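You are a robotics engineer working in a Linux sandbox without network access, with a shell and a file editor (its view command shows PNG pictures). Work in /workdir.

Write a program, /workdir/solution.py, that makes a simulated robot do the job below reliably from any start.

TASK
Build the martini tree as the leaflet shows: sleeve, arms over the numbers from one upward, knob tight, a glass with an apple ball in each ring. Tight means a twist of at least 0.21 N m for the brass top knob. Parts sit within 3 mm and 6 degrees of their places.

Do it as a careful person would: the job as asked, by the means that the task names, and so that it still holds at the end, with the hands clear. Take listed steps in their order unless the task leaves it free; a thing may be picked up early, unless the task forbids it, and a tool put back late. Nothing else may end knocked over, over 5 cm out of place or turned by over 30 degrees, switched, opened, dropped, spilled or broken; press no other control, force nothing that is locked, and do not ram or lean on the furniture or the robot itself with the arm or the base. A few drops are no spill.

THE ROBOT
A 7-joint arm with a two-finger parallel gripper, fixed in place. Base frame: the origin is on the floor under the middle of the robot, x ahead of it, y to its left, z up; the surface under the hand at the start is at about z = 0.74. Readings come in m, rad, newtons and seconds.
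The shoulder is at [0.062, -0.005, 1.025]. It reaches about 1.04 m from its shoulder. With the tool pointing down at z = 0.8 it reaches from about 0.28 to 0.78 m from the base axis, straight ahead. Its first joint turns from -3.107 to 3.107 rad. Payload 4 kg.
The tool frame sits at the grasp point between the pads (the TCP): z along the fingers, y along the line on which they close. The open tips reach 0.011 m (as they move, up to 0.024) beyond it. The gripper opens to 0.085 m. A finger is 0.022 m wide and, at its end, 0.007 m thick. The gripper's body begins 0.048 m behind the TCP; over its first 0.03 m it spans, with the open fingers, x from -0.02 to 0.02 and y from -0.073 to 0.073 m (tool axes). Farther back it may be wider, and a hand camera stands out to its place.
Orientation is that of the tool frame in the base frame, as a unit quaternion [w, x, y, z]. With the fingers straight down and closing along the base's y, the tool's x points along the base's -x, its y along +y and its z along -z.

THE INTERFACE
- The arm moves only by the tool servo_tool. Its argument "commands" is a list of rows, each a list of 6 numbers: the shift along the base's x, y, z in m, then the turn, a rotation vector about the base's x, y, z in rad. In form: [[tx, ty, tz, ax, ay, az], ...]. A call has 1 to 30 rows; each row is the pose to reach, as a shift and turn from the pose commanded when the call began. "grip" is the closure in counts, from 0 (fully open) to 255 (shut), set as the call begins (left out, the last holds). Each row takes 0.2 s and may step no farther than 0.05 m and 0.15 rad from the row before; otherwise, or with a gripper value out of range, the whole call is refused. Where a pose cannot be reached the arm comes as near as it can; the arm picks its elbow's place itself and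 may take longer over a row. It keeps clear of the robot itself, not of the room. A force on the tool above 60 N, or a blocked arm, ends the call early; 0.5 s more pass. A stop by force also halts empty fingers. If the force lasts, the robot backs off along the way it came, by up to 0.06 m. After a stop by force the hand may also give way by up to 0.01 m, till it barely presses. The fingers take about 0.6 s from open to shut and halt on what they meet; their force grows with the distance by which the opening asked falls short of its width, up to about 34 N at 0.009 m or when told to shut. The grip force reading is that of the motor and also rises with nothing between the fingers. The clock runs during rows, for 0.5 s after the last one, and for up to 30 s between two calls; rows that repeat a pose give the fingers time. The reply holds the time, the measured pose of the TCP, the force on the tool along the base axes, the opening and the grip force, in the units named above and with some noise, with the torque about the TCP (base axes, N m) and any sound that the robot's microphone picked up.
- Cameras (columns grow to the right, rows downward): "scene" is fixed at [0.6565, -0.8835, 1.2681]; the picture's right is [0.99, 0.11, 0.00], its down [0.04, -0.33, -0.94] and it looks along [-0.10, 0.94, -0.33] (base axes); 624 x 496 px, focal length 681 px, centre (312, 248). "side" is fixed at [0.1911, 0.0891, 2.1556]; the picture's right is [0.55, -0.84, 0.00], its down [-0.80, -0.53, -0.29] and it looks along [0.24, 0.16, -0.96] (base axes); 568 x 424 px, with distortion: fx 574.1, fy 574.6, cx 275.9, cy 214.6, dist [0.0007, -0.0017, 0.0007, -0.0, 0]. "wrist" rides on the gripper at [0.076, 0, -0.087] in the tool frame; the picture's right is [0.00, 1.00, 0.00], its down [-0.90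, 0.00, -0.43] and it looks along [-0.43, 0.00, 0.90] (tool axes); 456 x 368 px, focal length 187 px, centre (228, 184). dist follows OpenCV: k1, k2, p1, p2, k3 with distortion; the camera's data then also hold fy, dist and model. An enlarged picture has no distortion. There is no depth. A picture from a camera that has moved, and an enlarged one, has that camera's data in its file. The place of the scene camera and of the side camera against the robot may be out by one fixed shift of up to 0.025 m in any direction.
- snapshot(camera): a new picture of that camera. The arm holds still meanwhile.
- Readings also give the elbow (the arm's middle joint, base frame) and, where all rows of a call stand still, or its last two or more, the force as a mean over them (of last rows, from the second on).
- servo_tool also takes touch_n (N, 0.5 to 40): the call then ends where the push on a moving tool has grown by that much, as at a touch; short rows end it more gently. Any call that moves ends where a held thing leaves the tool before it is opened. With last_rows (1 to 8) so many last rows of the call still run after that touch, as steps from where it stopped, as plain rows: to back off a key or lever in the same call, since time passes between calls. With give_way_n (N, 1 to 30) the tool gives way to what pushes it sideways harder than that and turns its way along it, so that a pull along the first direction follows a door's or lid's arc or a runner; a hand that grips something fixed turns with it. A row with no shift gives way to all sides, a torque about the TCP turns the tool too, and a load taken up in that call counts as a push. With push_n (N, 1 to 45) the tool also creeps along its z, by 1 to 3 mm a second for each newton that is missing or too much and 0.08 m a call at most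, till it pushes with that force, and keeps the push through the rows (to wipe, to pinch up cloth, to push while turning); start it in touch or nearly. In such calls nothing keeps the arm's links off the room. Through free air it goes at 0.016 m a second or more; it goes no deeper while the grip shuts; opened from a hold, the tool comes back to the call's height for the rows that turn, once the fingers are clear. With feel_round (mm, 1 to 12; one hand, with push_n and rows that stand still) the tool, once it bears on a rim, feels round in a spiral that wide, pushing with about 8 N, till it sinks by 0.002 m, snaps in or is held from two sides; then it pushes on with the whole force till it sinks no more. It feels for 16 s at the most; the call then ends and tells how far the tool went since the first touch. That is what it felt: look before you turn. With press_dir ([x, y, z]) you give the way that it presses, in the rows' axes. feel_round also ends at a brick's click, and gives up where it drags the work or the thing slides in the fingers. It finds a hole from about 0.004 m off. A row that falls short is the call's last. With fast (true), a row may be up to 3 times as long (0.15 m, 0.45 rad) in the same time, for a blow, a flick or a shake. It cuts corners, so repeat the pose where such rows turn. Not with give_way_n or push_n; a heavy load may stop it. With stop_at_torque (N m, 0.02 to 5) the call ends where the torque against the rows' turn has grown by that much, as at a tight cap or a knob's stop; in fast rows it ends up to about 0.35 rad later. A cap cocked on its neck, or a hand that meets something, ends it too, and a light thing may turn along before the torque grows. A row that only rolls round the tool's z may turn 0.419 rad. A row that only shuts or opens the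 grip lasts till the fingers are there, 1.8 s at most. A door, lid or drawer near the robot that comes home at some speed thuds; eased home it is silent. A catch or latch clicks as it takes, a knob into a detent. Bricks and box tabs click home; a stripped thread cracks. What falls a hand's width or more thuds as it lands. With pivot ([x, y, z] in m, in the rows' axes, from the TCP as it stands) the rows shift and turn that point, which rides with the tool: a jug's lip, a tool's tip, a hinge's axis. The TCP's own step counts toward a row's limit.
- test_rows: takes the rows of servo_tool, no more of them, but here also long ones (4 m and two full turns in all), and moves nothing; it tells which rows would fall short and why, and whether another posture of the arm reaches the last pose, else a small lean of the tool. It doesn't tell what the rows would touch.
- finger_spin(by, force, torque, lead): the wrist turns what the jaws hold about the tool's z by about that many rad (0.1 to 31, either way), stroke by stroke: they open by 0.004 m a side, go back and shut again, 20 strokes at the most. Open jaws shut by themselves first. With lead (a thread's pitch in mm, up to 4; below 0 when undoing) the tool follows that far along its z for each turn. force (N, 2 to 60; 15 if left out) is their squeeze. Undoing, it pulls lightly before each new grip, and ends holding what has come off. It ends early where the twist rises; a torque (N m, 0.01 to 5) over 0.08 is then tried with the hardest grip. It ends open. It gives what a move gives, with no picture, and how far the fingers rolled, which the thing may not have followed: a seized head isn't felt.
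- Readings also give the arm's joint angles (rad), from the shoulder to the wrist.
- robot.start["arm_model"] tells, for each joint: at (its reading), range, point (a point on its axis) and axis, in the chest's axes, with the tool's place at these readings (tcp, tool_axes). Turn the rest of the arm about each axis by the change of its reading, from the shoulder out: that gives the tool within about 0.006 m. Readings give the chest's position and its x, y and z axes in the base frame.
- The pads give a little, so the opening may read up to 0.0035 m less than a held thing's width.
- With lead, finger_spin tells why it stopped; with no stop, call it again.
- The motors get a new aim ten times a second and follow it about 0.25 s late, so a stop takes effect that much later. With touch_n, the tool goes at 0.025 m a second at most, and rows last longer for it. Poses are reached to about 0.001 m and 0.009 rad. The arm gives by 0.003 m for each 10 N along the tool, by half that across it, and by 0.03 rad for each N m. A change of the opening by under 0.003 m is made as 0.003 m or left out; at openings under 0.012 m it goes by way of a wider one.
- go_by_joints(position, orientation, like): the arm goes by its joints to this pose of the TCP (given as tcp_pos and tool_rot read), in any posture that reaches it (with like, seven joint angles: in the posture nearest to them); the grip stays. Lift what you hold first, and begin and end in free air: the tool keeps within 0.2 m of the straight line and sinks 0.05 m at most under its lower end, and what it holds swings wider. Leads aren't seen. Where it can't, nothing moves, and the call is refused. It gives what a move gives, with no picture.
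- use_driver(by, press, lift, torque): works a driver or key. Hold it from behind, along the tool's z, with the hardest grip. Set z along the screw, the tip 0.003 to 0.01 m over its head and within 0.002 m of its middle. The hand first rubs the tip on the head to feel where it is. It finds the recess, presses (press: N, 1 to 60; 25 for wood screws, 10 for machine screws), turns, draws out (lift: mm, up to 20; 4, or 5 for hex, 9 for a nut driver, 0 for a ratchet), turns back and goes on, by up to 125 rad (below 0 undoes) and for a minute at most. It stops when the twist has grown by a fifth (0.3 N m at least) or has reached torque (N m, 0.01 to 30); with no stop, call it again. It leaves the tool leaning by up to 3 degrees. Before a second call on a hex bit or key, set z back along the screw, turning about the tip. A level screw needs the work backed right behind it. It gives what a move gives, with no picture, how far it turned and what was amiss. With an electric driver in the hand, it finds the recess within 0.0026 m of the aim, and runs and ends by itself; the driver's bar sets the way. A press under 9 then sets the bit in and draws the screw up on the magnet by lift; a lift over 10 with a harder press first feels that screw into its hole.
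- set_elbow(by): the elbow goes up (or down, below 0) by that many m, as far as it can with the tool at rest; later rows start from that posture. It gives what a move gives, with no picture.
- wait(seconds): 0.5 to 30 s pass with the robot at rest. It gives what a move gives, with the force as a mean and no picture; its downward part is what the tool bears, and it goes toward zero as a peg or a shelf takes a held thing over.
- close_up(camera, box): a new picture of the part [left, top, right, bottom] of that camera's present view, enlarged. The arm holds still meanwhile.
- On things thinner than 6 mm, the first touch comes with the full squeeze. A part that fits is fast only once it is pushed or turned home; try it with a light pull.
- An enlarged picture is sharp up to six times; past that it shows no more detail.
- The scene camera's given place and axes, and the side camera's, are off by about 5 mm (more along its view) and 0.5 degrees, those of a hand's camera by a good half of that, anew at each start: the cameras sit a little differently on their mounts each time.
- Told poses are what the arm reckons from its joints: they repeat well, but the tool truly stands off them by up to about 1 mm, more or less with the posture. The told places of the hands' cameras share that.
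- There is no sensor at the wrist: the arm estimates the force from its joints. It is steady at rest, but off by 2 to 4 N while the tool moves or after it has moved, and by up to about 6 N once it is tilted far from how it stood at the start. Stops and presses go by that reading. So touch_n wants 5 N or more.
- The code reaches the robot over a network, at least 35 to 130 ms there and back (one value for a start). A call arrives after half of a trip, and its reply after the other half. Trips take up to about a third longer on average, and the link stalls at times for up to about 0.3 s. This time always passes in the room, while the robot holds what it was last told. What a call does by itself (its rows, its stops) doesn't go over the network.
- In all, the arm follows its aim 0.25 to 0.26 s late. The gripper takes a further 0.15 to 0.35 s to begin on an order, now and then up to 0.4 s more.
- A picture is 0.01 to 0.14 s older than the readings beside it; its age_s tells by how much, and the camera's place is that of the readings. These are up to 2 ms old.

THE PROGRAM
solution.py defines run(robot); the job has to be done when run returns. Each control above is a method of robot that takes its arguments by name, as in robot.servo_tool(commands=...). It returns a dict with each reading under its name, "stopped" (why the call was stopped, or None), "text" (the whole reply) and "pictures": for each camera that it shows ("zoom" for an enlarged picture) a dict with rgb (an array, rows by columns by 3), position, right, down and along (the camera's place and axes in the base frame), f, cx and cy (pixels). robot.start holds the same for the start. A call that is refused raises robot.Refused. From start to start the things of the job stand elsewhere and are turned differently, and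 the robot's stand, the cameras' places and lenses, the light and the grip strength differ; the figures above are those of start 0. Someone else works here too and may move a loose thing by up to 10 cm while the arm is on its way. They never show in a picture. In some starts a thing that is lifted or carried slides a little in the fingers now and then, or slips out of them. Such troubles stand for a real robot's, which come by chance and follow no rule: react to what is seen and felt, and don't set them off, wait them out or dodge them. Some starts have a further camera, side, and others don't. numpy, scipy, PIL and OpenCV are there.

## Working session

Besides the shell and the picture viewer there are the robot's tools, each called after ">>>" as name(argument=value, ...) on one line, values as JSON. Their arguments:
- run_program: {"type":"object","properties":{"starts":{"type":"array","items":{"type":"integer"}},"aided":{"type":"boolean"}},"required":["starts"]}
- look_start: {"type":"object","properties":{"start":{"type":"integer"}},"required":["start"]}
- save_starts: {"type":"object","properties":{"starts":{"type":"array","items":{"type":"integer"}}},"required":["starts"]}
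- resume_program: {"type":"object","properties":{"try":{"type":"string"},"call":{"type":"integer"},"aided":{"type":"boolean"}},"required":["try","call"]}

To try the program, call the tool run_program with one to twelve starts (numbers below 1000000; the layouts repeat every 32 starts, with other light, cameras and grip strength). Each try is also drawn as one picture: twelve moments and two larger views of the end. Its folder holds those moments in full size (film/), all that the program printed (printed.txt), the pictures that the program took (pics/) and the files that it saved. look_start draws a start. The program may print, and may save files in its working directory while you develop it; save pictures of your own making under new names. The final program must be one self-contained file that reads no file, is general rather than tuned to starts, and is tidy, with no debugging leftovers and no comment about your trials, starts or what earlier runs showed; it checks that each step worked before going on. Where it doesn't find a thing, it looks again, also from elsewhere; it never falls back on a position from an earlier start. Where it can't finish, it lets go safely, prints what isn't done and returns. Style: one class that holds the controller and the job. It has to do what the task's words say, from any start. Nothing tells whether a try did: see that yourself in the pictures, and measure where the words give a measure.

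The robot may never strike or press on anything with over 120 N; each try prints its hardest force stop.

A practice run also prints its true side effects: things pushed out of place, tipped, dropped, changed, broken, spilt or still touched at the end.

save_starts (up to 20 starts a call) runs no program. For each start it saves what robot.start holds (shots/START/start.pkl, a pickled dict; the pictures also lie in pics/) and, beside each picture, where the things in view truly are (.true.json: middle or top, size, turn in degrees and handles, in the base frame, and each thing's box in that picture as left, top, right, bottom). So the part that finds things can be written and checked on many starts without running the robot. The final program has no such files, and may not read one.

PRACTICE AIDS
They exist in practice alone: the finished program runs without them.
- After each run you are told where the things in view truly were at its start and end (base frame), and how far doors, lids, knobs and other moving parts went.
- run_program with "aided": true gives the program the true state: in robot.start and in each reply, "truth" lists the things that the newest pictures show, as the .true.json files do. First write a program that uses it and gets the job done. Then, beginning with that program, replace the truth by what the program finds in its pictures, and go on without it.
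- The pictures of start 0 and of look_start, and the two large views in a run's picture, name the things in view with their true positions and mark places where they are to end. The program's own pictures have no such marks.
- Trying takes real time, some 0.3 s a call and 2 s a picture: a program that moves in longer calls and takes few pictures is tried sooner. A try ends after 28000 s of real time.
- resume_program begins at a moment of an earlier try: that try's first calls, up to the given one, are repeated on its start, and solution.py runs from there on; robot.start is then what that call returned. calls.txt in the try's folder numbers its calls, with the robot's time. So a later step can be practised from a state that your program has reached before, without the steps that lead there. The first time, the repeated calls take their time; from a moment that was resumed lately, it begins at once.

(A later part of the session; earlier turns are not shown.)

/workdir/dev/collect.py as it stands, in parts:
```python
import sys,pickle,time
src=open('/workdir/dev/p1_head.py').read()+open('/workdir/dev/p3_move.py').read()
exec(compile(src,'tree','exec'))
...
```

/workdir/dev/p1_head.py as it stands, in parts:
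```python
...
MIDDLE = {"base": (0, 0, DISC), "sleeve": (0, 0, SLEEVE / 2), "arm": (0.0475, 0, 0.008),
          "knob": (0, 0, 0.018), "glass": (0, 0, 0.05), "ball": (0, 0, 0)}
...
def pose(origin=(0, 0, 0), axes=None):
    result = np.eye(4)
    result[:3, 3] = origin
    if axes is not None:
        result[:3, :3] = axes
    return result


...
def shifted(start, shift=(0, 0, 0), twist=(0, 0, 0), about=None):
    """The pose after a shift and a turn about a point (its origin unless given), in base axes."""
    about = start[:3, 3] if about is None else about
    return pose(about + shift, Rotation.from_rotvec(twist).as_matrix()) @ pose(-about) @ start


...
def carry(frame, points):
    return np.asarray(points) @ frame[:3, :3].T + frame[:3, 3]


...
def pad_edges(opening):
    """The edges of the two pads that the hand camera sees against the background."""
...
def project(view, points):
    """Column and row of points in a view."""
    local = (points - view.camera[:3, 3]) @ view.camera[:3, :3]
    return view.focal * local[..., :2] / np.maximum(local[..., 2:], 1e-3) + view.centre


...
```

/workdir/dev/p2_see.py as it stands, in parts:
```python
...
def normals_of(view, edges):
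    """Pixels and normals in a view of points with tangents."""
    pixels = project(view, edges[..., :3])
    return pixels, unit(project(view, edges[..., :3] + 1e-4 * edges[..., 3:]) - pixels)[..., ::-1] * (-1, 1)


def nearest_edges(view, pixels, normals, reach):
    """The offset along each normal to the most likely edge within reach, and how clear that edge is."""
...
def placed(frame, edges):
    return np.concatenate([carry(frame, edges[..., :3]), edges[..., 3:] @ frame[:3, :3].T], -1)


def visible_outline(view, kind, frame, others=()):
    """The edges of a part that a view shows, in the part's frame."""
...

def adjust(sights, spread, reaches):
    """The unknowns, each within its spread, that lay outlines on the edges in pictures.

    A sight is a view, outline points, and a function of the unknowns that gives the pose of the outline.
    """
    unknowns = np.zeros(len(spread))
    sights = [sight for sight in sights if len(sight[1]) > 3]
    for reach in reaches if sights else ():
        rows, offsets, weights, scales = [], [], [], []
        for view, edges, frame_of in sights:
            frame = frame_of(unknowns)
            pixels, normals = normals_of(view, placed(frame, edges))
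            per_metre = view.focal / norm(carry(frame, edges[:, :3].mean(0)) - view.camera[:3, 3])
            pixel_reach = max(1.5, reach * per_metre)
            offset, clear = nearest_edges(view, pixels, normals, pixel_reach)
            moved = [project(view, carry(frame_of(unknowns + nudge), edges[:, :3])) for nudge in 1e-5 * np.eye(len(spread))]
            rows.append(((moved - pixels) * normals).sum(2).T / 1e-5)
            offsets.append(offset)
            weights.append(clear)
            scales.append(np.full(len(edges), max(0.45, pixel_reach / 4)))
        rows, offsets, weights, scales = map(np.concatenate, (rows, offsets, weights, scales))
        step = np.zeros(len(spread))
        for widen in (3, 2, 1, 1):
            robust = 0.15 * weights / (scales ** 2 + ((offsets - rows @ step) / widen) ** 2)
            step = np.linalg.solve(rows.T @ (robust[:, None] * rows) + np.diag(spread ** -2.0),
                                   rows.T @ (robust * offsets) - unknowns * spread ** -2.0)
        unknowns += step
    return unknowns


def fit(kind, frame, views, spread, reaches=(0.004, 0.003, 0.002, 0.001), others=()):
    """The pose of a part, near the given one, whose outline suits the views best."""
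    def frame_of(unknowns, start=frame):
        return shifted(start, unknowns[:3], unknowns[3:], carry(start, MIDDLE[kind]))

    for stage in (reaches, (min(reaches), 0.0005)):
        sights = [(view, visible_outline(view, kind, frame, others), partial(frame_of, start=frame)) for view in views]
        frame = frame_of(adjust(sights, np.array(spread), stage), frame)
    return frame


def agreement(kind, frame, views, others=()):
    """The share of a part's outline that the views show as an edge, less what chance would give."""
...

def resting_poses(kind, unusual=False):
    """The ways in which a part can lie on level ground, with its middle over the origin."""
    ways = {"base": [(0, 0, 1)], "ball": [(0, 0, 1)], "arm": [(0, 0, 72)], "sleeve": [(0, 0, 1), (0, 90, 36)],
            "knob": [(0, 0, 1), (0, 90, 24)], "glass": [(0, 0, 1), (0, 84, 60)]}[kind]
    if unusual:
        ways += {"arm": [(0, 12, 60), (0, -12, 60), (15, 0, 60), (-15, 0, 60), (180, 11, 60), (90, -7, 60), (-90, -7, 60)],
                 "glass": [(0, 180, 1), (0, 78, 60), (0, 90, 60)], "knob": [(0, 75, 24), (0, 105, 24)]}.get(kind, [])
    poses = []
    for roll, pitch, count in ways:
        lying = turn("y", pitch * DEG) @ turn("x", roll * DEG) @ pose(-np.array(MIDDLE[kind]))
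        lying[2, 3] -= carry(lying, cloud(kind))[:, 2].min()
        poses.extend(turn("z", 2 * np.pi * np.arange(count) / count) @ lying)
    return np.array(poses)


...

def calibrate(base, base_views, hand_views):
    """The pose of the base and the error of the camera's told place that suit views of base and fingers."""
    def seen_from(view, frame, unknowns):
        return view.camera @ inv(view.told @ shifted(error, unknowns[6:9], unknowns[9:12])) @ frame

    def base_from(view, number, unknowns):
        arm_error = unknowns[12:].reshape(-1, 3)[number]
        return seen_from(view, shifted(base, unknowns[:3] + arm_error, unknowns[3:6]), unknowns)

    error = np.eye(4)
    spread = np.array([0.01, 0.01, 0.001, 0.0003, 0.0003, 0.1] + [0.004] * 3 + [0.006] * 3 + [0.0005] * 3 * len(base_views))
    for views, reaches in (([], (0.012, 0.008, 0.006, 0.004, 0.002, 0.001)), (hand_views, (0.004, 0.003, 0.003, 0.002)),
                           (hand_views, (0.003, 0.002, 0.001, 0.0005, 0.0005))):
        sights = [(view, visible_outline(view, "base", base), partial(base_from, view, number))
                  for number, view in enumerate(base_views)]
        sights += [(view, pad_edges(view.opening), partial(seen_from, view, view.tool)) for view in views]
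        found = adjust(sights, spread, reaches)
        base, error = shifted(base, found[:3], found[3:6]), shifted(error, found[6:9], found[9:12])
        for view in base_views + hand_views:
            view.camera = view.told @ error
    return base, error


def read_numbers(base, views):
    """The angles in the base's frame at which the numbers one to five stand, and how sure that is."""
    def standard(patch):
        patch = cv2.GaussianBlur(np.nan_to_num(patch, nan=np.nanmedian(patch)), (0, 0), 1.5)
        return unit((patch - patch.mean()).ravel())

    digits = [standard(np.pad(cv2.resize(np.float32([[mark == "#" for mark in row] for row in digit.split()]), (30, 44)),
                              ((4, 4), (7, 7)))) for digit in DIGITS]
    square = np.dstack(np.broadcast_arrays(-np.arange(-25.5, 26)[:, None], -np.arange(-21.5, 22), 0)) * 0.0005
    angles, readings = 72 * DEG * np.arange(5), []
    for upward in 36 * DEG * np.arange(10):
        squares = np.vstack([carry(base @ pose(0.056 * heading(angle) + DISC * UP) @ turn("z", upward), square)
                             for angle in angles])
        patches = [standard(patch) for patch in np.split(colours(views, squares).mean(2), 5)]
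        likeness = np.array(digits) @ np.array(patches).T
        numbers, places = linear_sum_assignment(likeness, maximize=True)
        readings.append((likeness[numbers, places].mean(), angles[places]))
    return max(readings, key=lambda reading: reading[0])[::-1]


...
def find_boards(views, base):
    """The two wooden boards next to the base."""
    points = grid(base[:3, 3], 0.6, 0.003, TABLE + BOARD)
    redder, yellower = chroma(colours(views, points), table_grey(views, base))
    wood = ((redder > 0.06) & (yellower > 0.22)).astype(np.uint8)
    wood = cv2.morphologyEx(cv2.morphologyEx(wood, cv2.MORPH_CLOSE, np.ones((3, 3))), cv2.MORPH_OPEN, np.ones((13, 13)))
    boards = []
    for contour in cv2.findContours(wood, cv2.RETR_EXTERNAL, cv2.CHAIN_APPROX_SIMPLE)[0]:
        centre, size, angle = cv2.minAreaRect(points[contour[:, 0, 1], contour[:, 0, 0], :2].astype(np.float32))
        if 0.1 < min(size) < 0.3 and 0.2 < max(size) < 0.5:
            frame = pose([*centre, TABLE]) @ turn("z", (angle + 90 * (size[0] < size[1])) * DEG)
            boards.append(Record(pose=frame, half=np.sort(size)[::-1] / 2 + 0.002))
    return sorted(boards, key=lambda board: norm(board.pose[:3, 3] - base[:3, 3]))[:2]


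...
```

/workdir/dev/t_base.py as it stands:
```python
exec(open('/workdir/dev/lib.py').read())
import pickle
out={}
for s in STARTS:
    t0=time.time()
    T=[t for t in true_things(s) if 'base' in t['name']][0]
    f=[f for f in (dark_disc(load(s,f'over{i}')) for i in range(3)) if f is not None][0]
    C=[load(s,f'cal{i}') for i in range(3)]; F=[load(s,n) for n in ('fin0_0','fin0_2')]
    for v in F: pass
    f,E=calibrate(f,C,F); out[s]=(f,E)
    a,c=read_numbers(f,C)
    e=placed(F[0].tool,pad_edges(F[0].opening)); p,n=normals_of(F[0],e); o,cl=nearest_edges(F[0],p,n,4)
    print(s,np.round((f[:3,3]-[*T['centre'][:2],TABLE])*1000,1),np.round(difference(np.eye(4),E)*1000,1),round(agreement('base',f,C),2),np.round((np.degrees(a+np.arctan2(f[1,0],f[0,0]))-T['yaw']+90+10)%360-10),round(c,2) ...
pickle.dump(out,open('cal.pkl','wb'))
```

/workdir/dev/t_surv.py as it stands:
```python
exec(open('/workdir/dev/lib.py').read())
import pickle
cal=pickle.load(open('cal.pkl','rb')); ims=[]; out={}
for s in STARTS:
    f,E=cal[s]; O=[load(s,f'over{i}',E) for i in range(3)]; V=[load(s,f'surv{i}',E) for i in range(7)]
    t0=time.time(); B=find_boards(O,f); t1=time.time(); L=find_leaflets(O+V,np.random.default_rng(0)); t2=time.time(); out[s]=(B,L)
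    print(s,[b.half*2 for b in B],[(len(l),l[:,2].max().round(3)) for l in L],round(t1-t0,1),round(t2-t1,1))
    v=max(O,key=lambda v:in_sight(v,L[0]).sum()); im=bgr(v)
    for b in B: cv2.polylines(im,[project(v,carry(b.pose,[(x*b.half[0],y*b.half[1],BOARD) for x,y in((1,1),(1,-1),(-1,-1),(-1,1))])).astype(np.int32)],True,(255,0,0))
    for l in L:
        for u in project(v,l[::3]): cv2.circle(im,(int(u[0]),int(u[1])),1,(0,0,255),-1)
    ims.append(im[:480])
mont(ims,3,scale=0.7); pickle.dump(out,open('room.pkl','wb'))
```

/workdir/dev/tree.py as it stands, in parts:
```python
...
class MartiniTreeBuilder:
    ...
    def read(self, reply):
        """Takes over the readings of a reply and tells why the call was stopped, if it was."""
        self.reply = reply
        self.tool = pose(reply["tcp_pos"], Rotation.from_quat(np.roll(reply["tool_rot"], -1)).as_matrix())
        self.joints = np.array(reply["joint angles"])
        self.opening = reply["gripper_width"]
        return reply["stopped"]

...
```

View /workdir/dev/t.png

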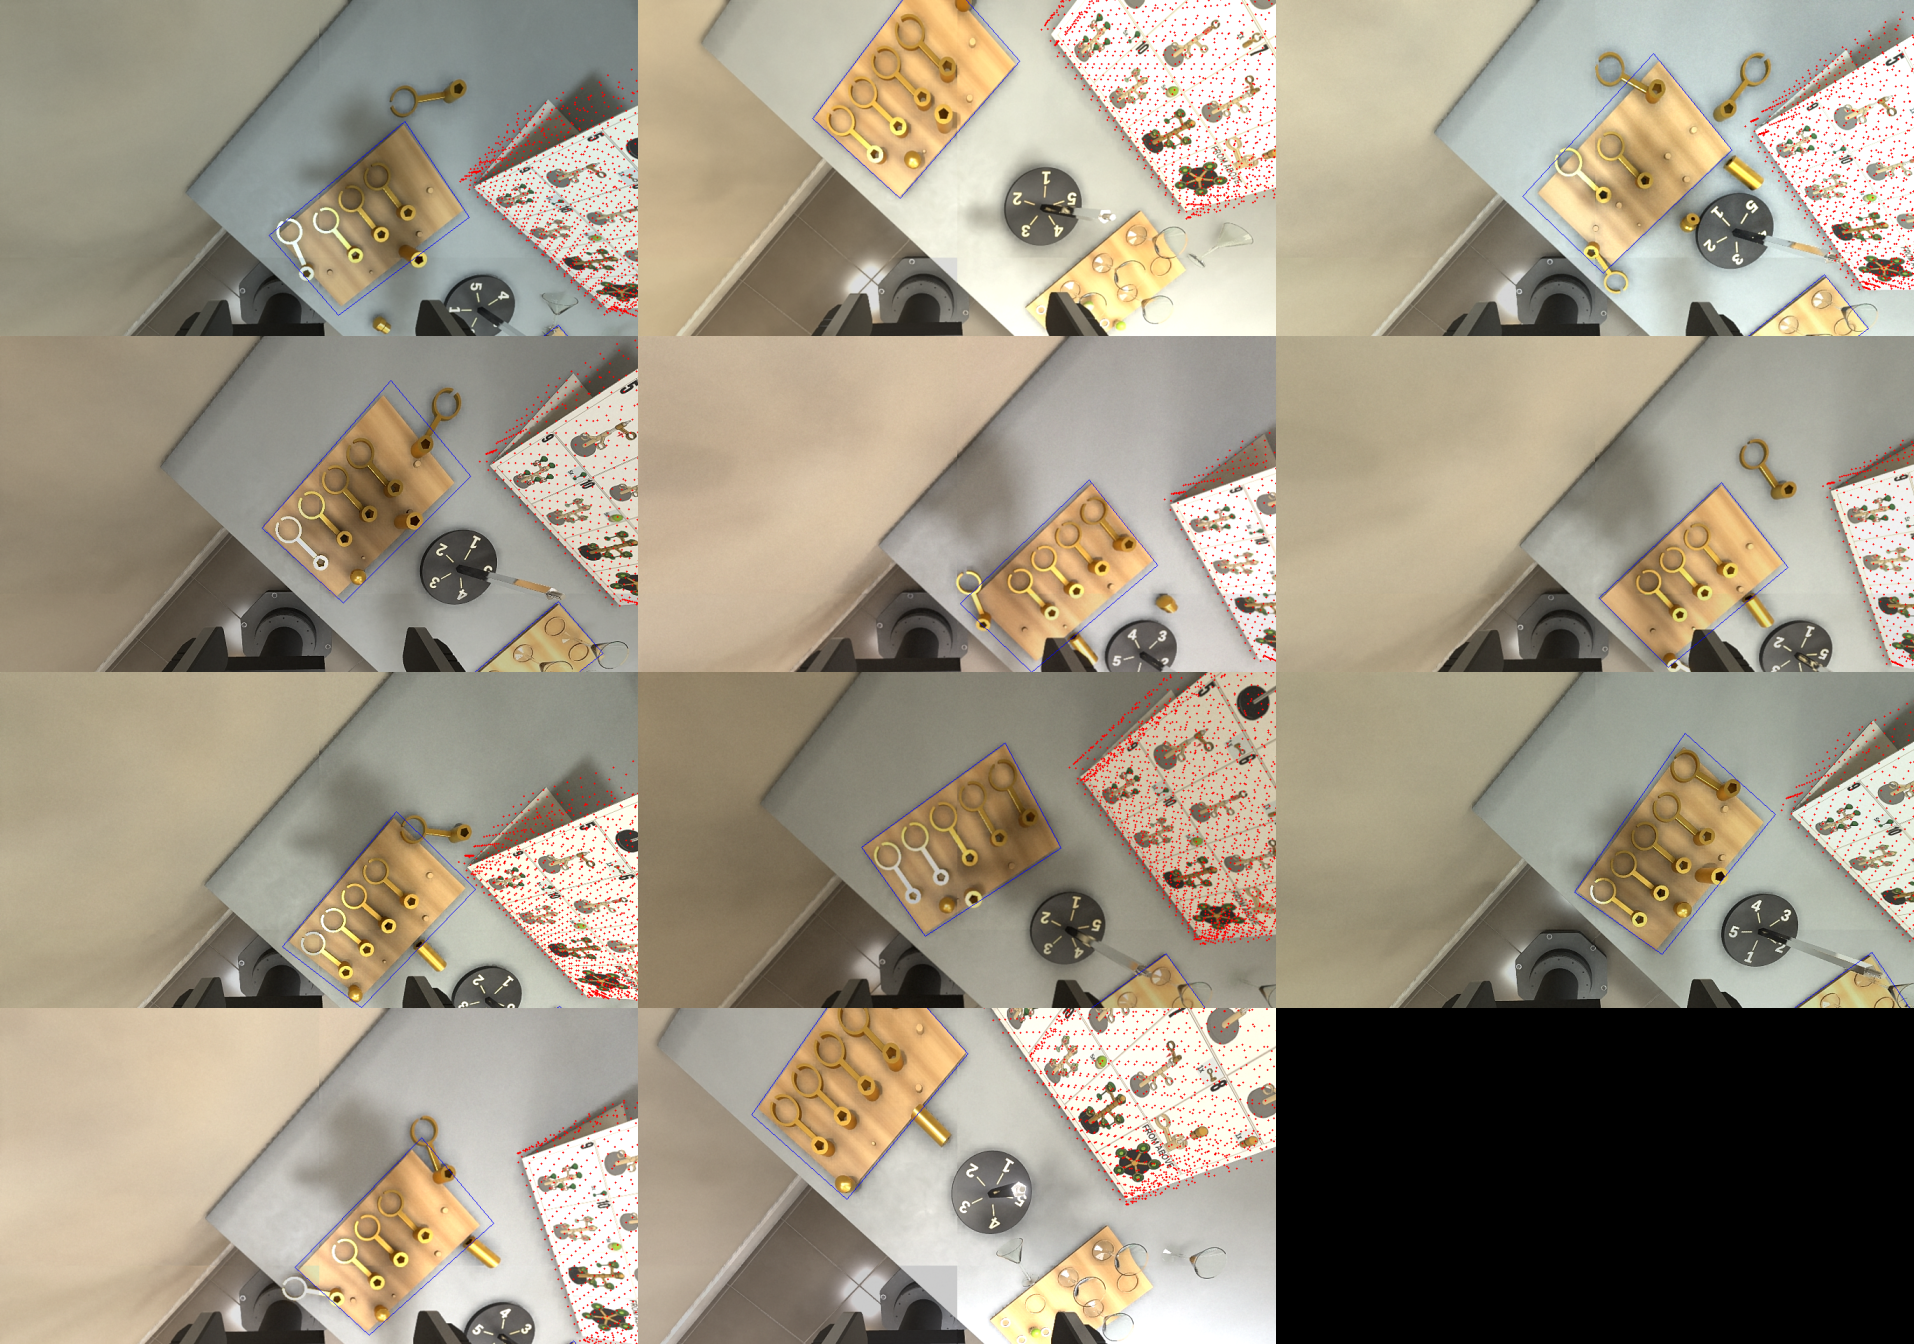

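```bash
cd /workdir/dev; python3 - <<'EOF'
s=open('p1_head.py').read()
s=s.replace("return pose(about + shift, Rotation.from_rotvec(twist).as_matrix()) @ pose(-about) @ start","return pose(about + shift, cv2.Rodrigues(np.array(twist, float))[0]) @ pose(-about) @ start")
open('p1_head.py','w').write(s)
s=open('p2_see.py').read()
a=s.index('def adjust('); b=s.index('def resting_poses(')
s=s[:a]+'''def adjust(sights, spread, reaches):
    """The unknowns, each within its spread, that lay outlines on the edges in pictures, and how well they do.

    A sight is a view, outline points, a function of the unknowns that gives the pose of the outline, and
    the play: how far the arm's own error may have moved that one view.  The score is the share of the
    outlines that shows as an edge, less what chance would give.
    """
    sights = [sight for sight in sights if len(sight[1]) > 3]
    count = len(spread)
    spread = np.r_[spread, np.repeat([sight[3] + 1e-7 for sight in sights], 2)]
    unknowns = np.zeros(len(spread))

    def drawn(number):
        view, edges, frame_of, _ = sights[number]
        edges = placed(frame_of(unknowns[:count]), edges)
        pixels, normals = normals_of(view, edges)
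        per_metre = view.focal / norm(edges[:, :3].mean(0) - view.camera[:3, 3])
        return pixels, pixels + per_metre * unknowns[count + 2 * number:][:2], normals, per_metre

    for reach in reaches if sights else ():
        rows, offsets, weights, scales = [], [], [], []
        for number, (view, edges, frame_of, _) in enumerate(sights):
            plain, pixels, normals, per_metre = drawn(number)
            offset, clear = nearest_edges(view, pixels, normals, max(1.5, reach * per_metre))
            moved = [project(view, carry(frame_of(near), edges[:, :3])) for near in unknowns[:count] + 1e-5 * np.eye(count)]
            rows.append(np.c_[((moved - plain) * normals).sum(2).T / 1e-5,
                              np.kron(np.eye(len(sights))[number], per_metre * normals)])
            offsets.append(offset)
            weights.append(clear)
            scales.append(np.full(len(edges), max(0.45, reach * per_metre / 4)))
        rows, offsets, weights, scales = map(np.concatenate, (rows, offsets, weights, scales))
        step = np.zeros(len(spread))
        for widen in (3, 2, 1, 1):
            robust = 0.15 * weights / (scales ** 2 + ((offsets - rows @ step) / widen) ** 2)
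            step = np.linalg.solve(rows.T @ (robust[:, None] * rows) + np.diag(spread ** -2.0),
                                   rows.T @ (robust * offsets) - unknowns * spread ** -2.0)
        unknowns += step
    shown = [np.zeros(10)]
    for number, sight in enumerate(sights):
        _, pixels, normals, per_metre = drawn(number)
        along, across = (nearest_edges(sight[0], pixels, way, max(1.5, 0.0005 * per_metre))[1]
                         for way in (normals, normals[:, ::-1] * (-1, 1)))
        shown.append(along - across)
    return unknowns[:count], np.concatenate(shown).mean()


def fit(kind, frame, views, spread, reaches=(0.004, 0.003, 0.002, 0.001), others=()):
    """The pose of a part, near the given one, whose outline suits the views best, and its score."""
    def frame_of(start, unknowns):
        return shifted(start, unknowns[:3], unknowns[3:], carry(start, MIDDLE[kind]))

    play = 0.0004 * any(norm(view.tool - views[0].tool) > 0.05 for view in views)
    for stage in (reaches, (min(reaches) + 2 * play, min(reaches), 0.0005)):
        sights = [(view, visible_outline(view, kind, frame, others), partial(frame_of, frame), play) for view in views]
        unknowns, score = adjust(sights, np.array(spread), stage)
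        frame = frame_of(frame, unknowns)
    return frame, score


'''+s[b:]
a=s.index('def calibrate('); b=s.index('def read_numbers(')
s=s[:a]+'''def calibrate(base, base_views, hand_views):
    """The pose of the base and the error of the camera's told place that suit views of base and fingers."""
    def seen_from(view, frame, unknowns):
        return view.camera @ inv(view.told @ shifted(error, unknowns[6:9], unknowns[9:])) @ frame

    def base_from(view, unknowns):
        return seen_from(view, shifted(base, unknowns[:3], unknowns[3:6]), unknowns)

    error = np.eye(4)
    spread = np.array([0.01, 0.01, 0.0006, 0.0003, 0.0003, 0.1] + [0.004] * 3 + [0.006] * 3)
    for views, reaches in (([], (0.012, 0.008, 0.006, 0.004, 0.002, 0.001)), (hand_views, (0.004, 0.003, 0.003, 0.002)),
                           (hand_views, (0.003, 0.002, 0.001, 0.0005, 0.0005))):
        sights = [(view, visible_outline(view, "base", base), partial(base_from, view), 0.0005) for view in base_views]
        sights += [(view, pad_edges(view.opening), partial(seen_from, view, view.tool), 0) for view in views]
        found, score = adjust(sights, spread, reaches)
        base, error = shifted(base, found[:3], found[3:6]), shifted(error, found[6:9], found[9:])
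        for view in base_views + hand_views:
            view.camera = view.told @ error
    return base, error, score


'''+s[b:]
s=s.replace("((redder > 0.06) & (yellower > 0.22))","((redder > -0.02) & (yellower > 0.3))")
s=s.replace("cv2.MORPH_OPEN, np.ones((13, 13)))","cv2.MORPH_OPEN,\n                            cv2.getStructuringElement(cv2.MORPH_ELLIPSE, (31, 31)))")
s=s.replace("cv2.MORPH_CLOSE, np.ones((3, 3))","cv2.MORPH_CLOSE, np.ones((4, 4))").replace("np.ones((4, 4))","np.ones((5, 5))")
open('p2_see.py','w').write(s)
s=open('t_base.py').read().replace("f,E=calibrate","f,E,sc=calibrate").replace("round(agreement('base',f,C),2)","round(sc,2)"); open('t_base.py','w').write(s)
s=open('t_surv.py').read().replace("B=find_boards(O,f)","B=find_boards(O,f); print([b.half*2 for b in find_boards(V,f)])"); open('t_surv.py','w').write(s)
EOF
python3 t_base.py; python3 t_surv.py | sed 's/array//g; s/np.float64//g'
```

```text
3 [ 0.7 -0.8  1.3] [-3.9  1.4  1.9  0.2  3.   2.1] 0.79 [  0.  72. 144. 216. 288.] 0.88 0.1 1.8
20 [-0.2 -1.4  1.3] [ 0.1  3.9 -4.6  1.9  0.4  4.6] 0.82 [ -0.  72. 144. 216. 288.] 0.87 0.19 1.7
12 [-1.2 -2.   0.9] [ 1.8  0.8  3.1  2.3 -3.4 -0.3] 0.8 [  1.  73. 145. 217. 289.] 0.88 0.21 1.6
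9 [ 0.3  0.9 -0.4] [ 1.3  3.2 -2.6 -0.6 -0.3 -3.1] 0.78 [  0.  72. 144. 216. 288.] 0.88 1.48 1.5
25 [-1.2 -0.4  0.4] [ 1.5 -0.7  3.1 -2.3  5.1 -2.2] 0.76 [  0.  72. 144. 216. 288.] 0.82 0.45 1.5
27 [-1.4 -0.2  1.1] [-1.6  4.7  3.   1.7 -1.6  2.7] 0.76 [ -0.  72. 144. 216. 288.] 0.88 0.22 1.7
17 [1.6 1.4 0.2] [ 3.8 -3.6 -3.1 -2.  -0.9  6.2] 0.79 [ -0.  72. 144. 216. 288.] 0.89 0.15 1.8
5 [-1.3  1.   1.1] [-3.2 -3.4 -1.7 -3.1  0.1 -8.8] 0.76 [ -0.  72. 144. 216. 288.] 0.86 0.2 1.6
0 [ 1.6  2.  -0.4] [ 1.2 -4.   5.4 -3.5  2.4  8.5] 0.8 [ -0.  72. 144. 216. 288.] 0.91 0.32 1.6
14 [0.1 0.4 1.2] [-1.6 -0.6  4.4 -0.8  2.2  2.5] 0.79 [  0.  72. 144. 216. 288.] 0.86 0.16 1.5
24 [-0.6  1.3  1. ] [-1.2 -2.   2.1 -5.9 -5.  -1.2] 0.79 [  0.  72. 144. 216. 288.] 0.87 0.15 1.6
[([0.299, 0.176]), ([0.265, 0.209])]
3 [([0.206, 0.204])] [(3358, (1.016)), (3166, (1.019)), (2837, (1.02))] 1.8 3.2
[([0.318, 0.206])]
20 [([0.307, 0.199])] [(3358, (1.018))] 1.8 3.0
[([0.288, 0.201])]
12 [([0.263, 0.199])] [(3221, (1.016)), (2974, (1.016))] 1.6 2.8
[([0.269, 0.201])]
9 [([0.276, 0.201])] [(3221, (1.017))] 1.6 2.0
[([0.315, 0.181])]
25 [([0.307, 0.197]), ([0.246, 0.165])] [(3317, (1.018))] 1.7 3.0
[([0.31 , 0.207])]
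27 [([0.291, 0.205])] [(3221, (1.017))] 1.6 2.7
[([0.261, 0.209])]
17 [([0.269, 0.205])] [(3262, (1.015)), (2974, (1.016)), (3125, (1.014))] 1.6 2.3
[([0.28 , 0.204])]
5 [([0.306, 0.2  ])] [(3358, (1.018)), (3221, (1.019)), (3070, (1.019))] 1.6 3.0
[([0.298, 0.205])]
0 [([0.315, 0.208])] [(3262, (1.016))] 1.6 1.9
[([0.276, 0.201])]
14 [([0.248, 0.201])] [(3358, (1.018))] 1.6 2.6
[([0.313, 0.207])]
24 [([0.309, 0.203])] [(3317, (1.016)), (2686, (1.016)), (2974, (1.018))] 1.4 2.3
```

```bash
cd /workdir; ls -la dev; wc -l dev/*.py
```

```text
total 33348
drwxr-xr-x 3 agent agent    4096 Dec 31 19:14 .
drwxr-xr-x 7 agent agent    4096 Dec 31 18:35 ..
drwxr-xr-x 2 agent agent    4096 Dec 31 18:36 __pycache__
-rw-r--r-- 1 agent agent 2451348 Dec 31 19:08 base.pkl
-rw-r--r-- 1 agent agent    3686 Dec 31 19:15 cal.pkl
-rw-r--r-- 1 agent agent    1869 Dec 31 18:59 collect.py
-rw-r--r-- 1 agent agent     216 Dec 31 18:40 d.npy
-rw-r--r-- 1 agent agent     478 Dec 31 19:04 data.py
-rw-r--r-- 1 agent agent    1191 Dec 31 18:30 e1.py
-rw-r--r-- 1 agent agent    1418 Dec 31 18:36 e2.py
-rw-r--r-- 1 agent agent    4541 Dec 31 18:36 explib.py
-rw-r--r-- 1 agent agent    1291 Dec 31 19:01 fake.py
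-rw-r--r-- 1 agent agent    1625 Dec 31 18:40 g1.py
-rw-r--r-- 1 agent agent    1833 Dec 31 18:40 g2.py
-rw-r--r-- 1 agent agent    1783 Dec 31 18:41 g3.py
-rw-r--r-- 1 agent agent    2445 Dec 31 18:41 g4.py
-rw-r--r-- 1 agent agent    4400 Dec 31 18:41 geo.py
-rw-r--r-- 1 agent agent    1691 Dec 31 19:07 lib.py
-rw-r--r-- 1 agent agent 4242186 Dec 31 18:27 m_scene0.png
-rw-r--r-- 1 agent agent 4075795 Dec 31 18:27 m_scene1.png
-rw-r--r-- 1 agent agent 4196382 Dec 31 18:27 m_side0.png
-rw-r--r-- 1 agent agent 4118904 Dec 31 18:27 m_side1.png
-rw-r--r-- 1 agent agent 4246982 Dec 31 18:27 m_wrist0.png
-rw-r--r-- 1 agent agent 4200697 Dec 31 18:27 m_wrist1.png
-rw-r--r-- 1 agent agent     891 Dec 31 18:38 mont.py
-rw-r--r-- 1 agent agent     820 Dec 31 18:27 montage.py
-rw-r--r-- 1 agent agent   17097 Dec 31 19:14 p1_head.py
-rw-r--r-- 1 agent agent   18375 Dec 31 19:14 p2_see.py
-rw-r--r-- 1 agent agent   11585 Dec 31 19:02 p3_move.py
-rw-r--r-- 1 agent agent    1777 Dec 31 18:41 par.pkl
-rw-r--r-- 1 agent agent 1522525 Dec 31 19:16 room.pkl
-rw-r--r-- 1 agent agent 3428786 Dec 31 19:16 t.png
-rw-r--r-- 1 agent agent 1415360 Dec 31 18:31 t2.png
-rw-r--r-- 1 agent agent     825 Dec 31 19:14 t_base.py
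-rw-r--r-- 1 agent agent    2560 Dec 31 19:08 t_fin.py
-rw-r--r-- 1 agent agent    1028 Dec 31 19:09 t_fin2.py
-rw-r--r-- 1 agent agent    2022 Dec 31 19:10 t_fin3.py
-rw-r--r-- 1 agent agent    1042 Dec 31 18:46 t_hand.py
-rw-r--r-- 1 agent agent    1184 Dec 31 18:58 t_pole.py
-rw-r--r-- 1 agent agent     583 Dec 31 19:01 t_route.py
-rw-r--r-- 1 agent agent     933 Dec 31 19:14 t_surv.py
-rw-r--r-- 1 agent agent   47057 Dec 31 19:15 tree.py
-rw-r--r-- 1 agent agent     895 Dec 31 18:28 truths.py
    31 dev/collect.py
     7 dev/data.py
    23 dev/e1.py
    23 dev/e2.py
    77 dev/explib.py
    19 dev/fake.py
    23 dev/g1.py
    31 dev/g2.py
    27 dev/g3.py
    34 dev/g4.py
    80 dev/geo.py
    30 dev/lib.py
    14 dev/mont.py
    16 dev/montage.py
   352 dev/p1_head.py
   319 dev/p2_see.py
   208 dev/p3_move.py
    14 dev/t_base.py
    38 dev/t_fin.py
    17 dev/t_fin2.py
    32 dev/t_fin3.py
    15 dev/t_hand.py
    21 dev/t_pole.py
    13 dev/t_route.py
    13 dev/t_surv.py
   879 dev/tree.py
    16 dev/truths.py
  2372 total
```

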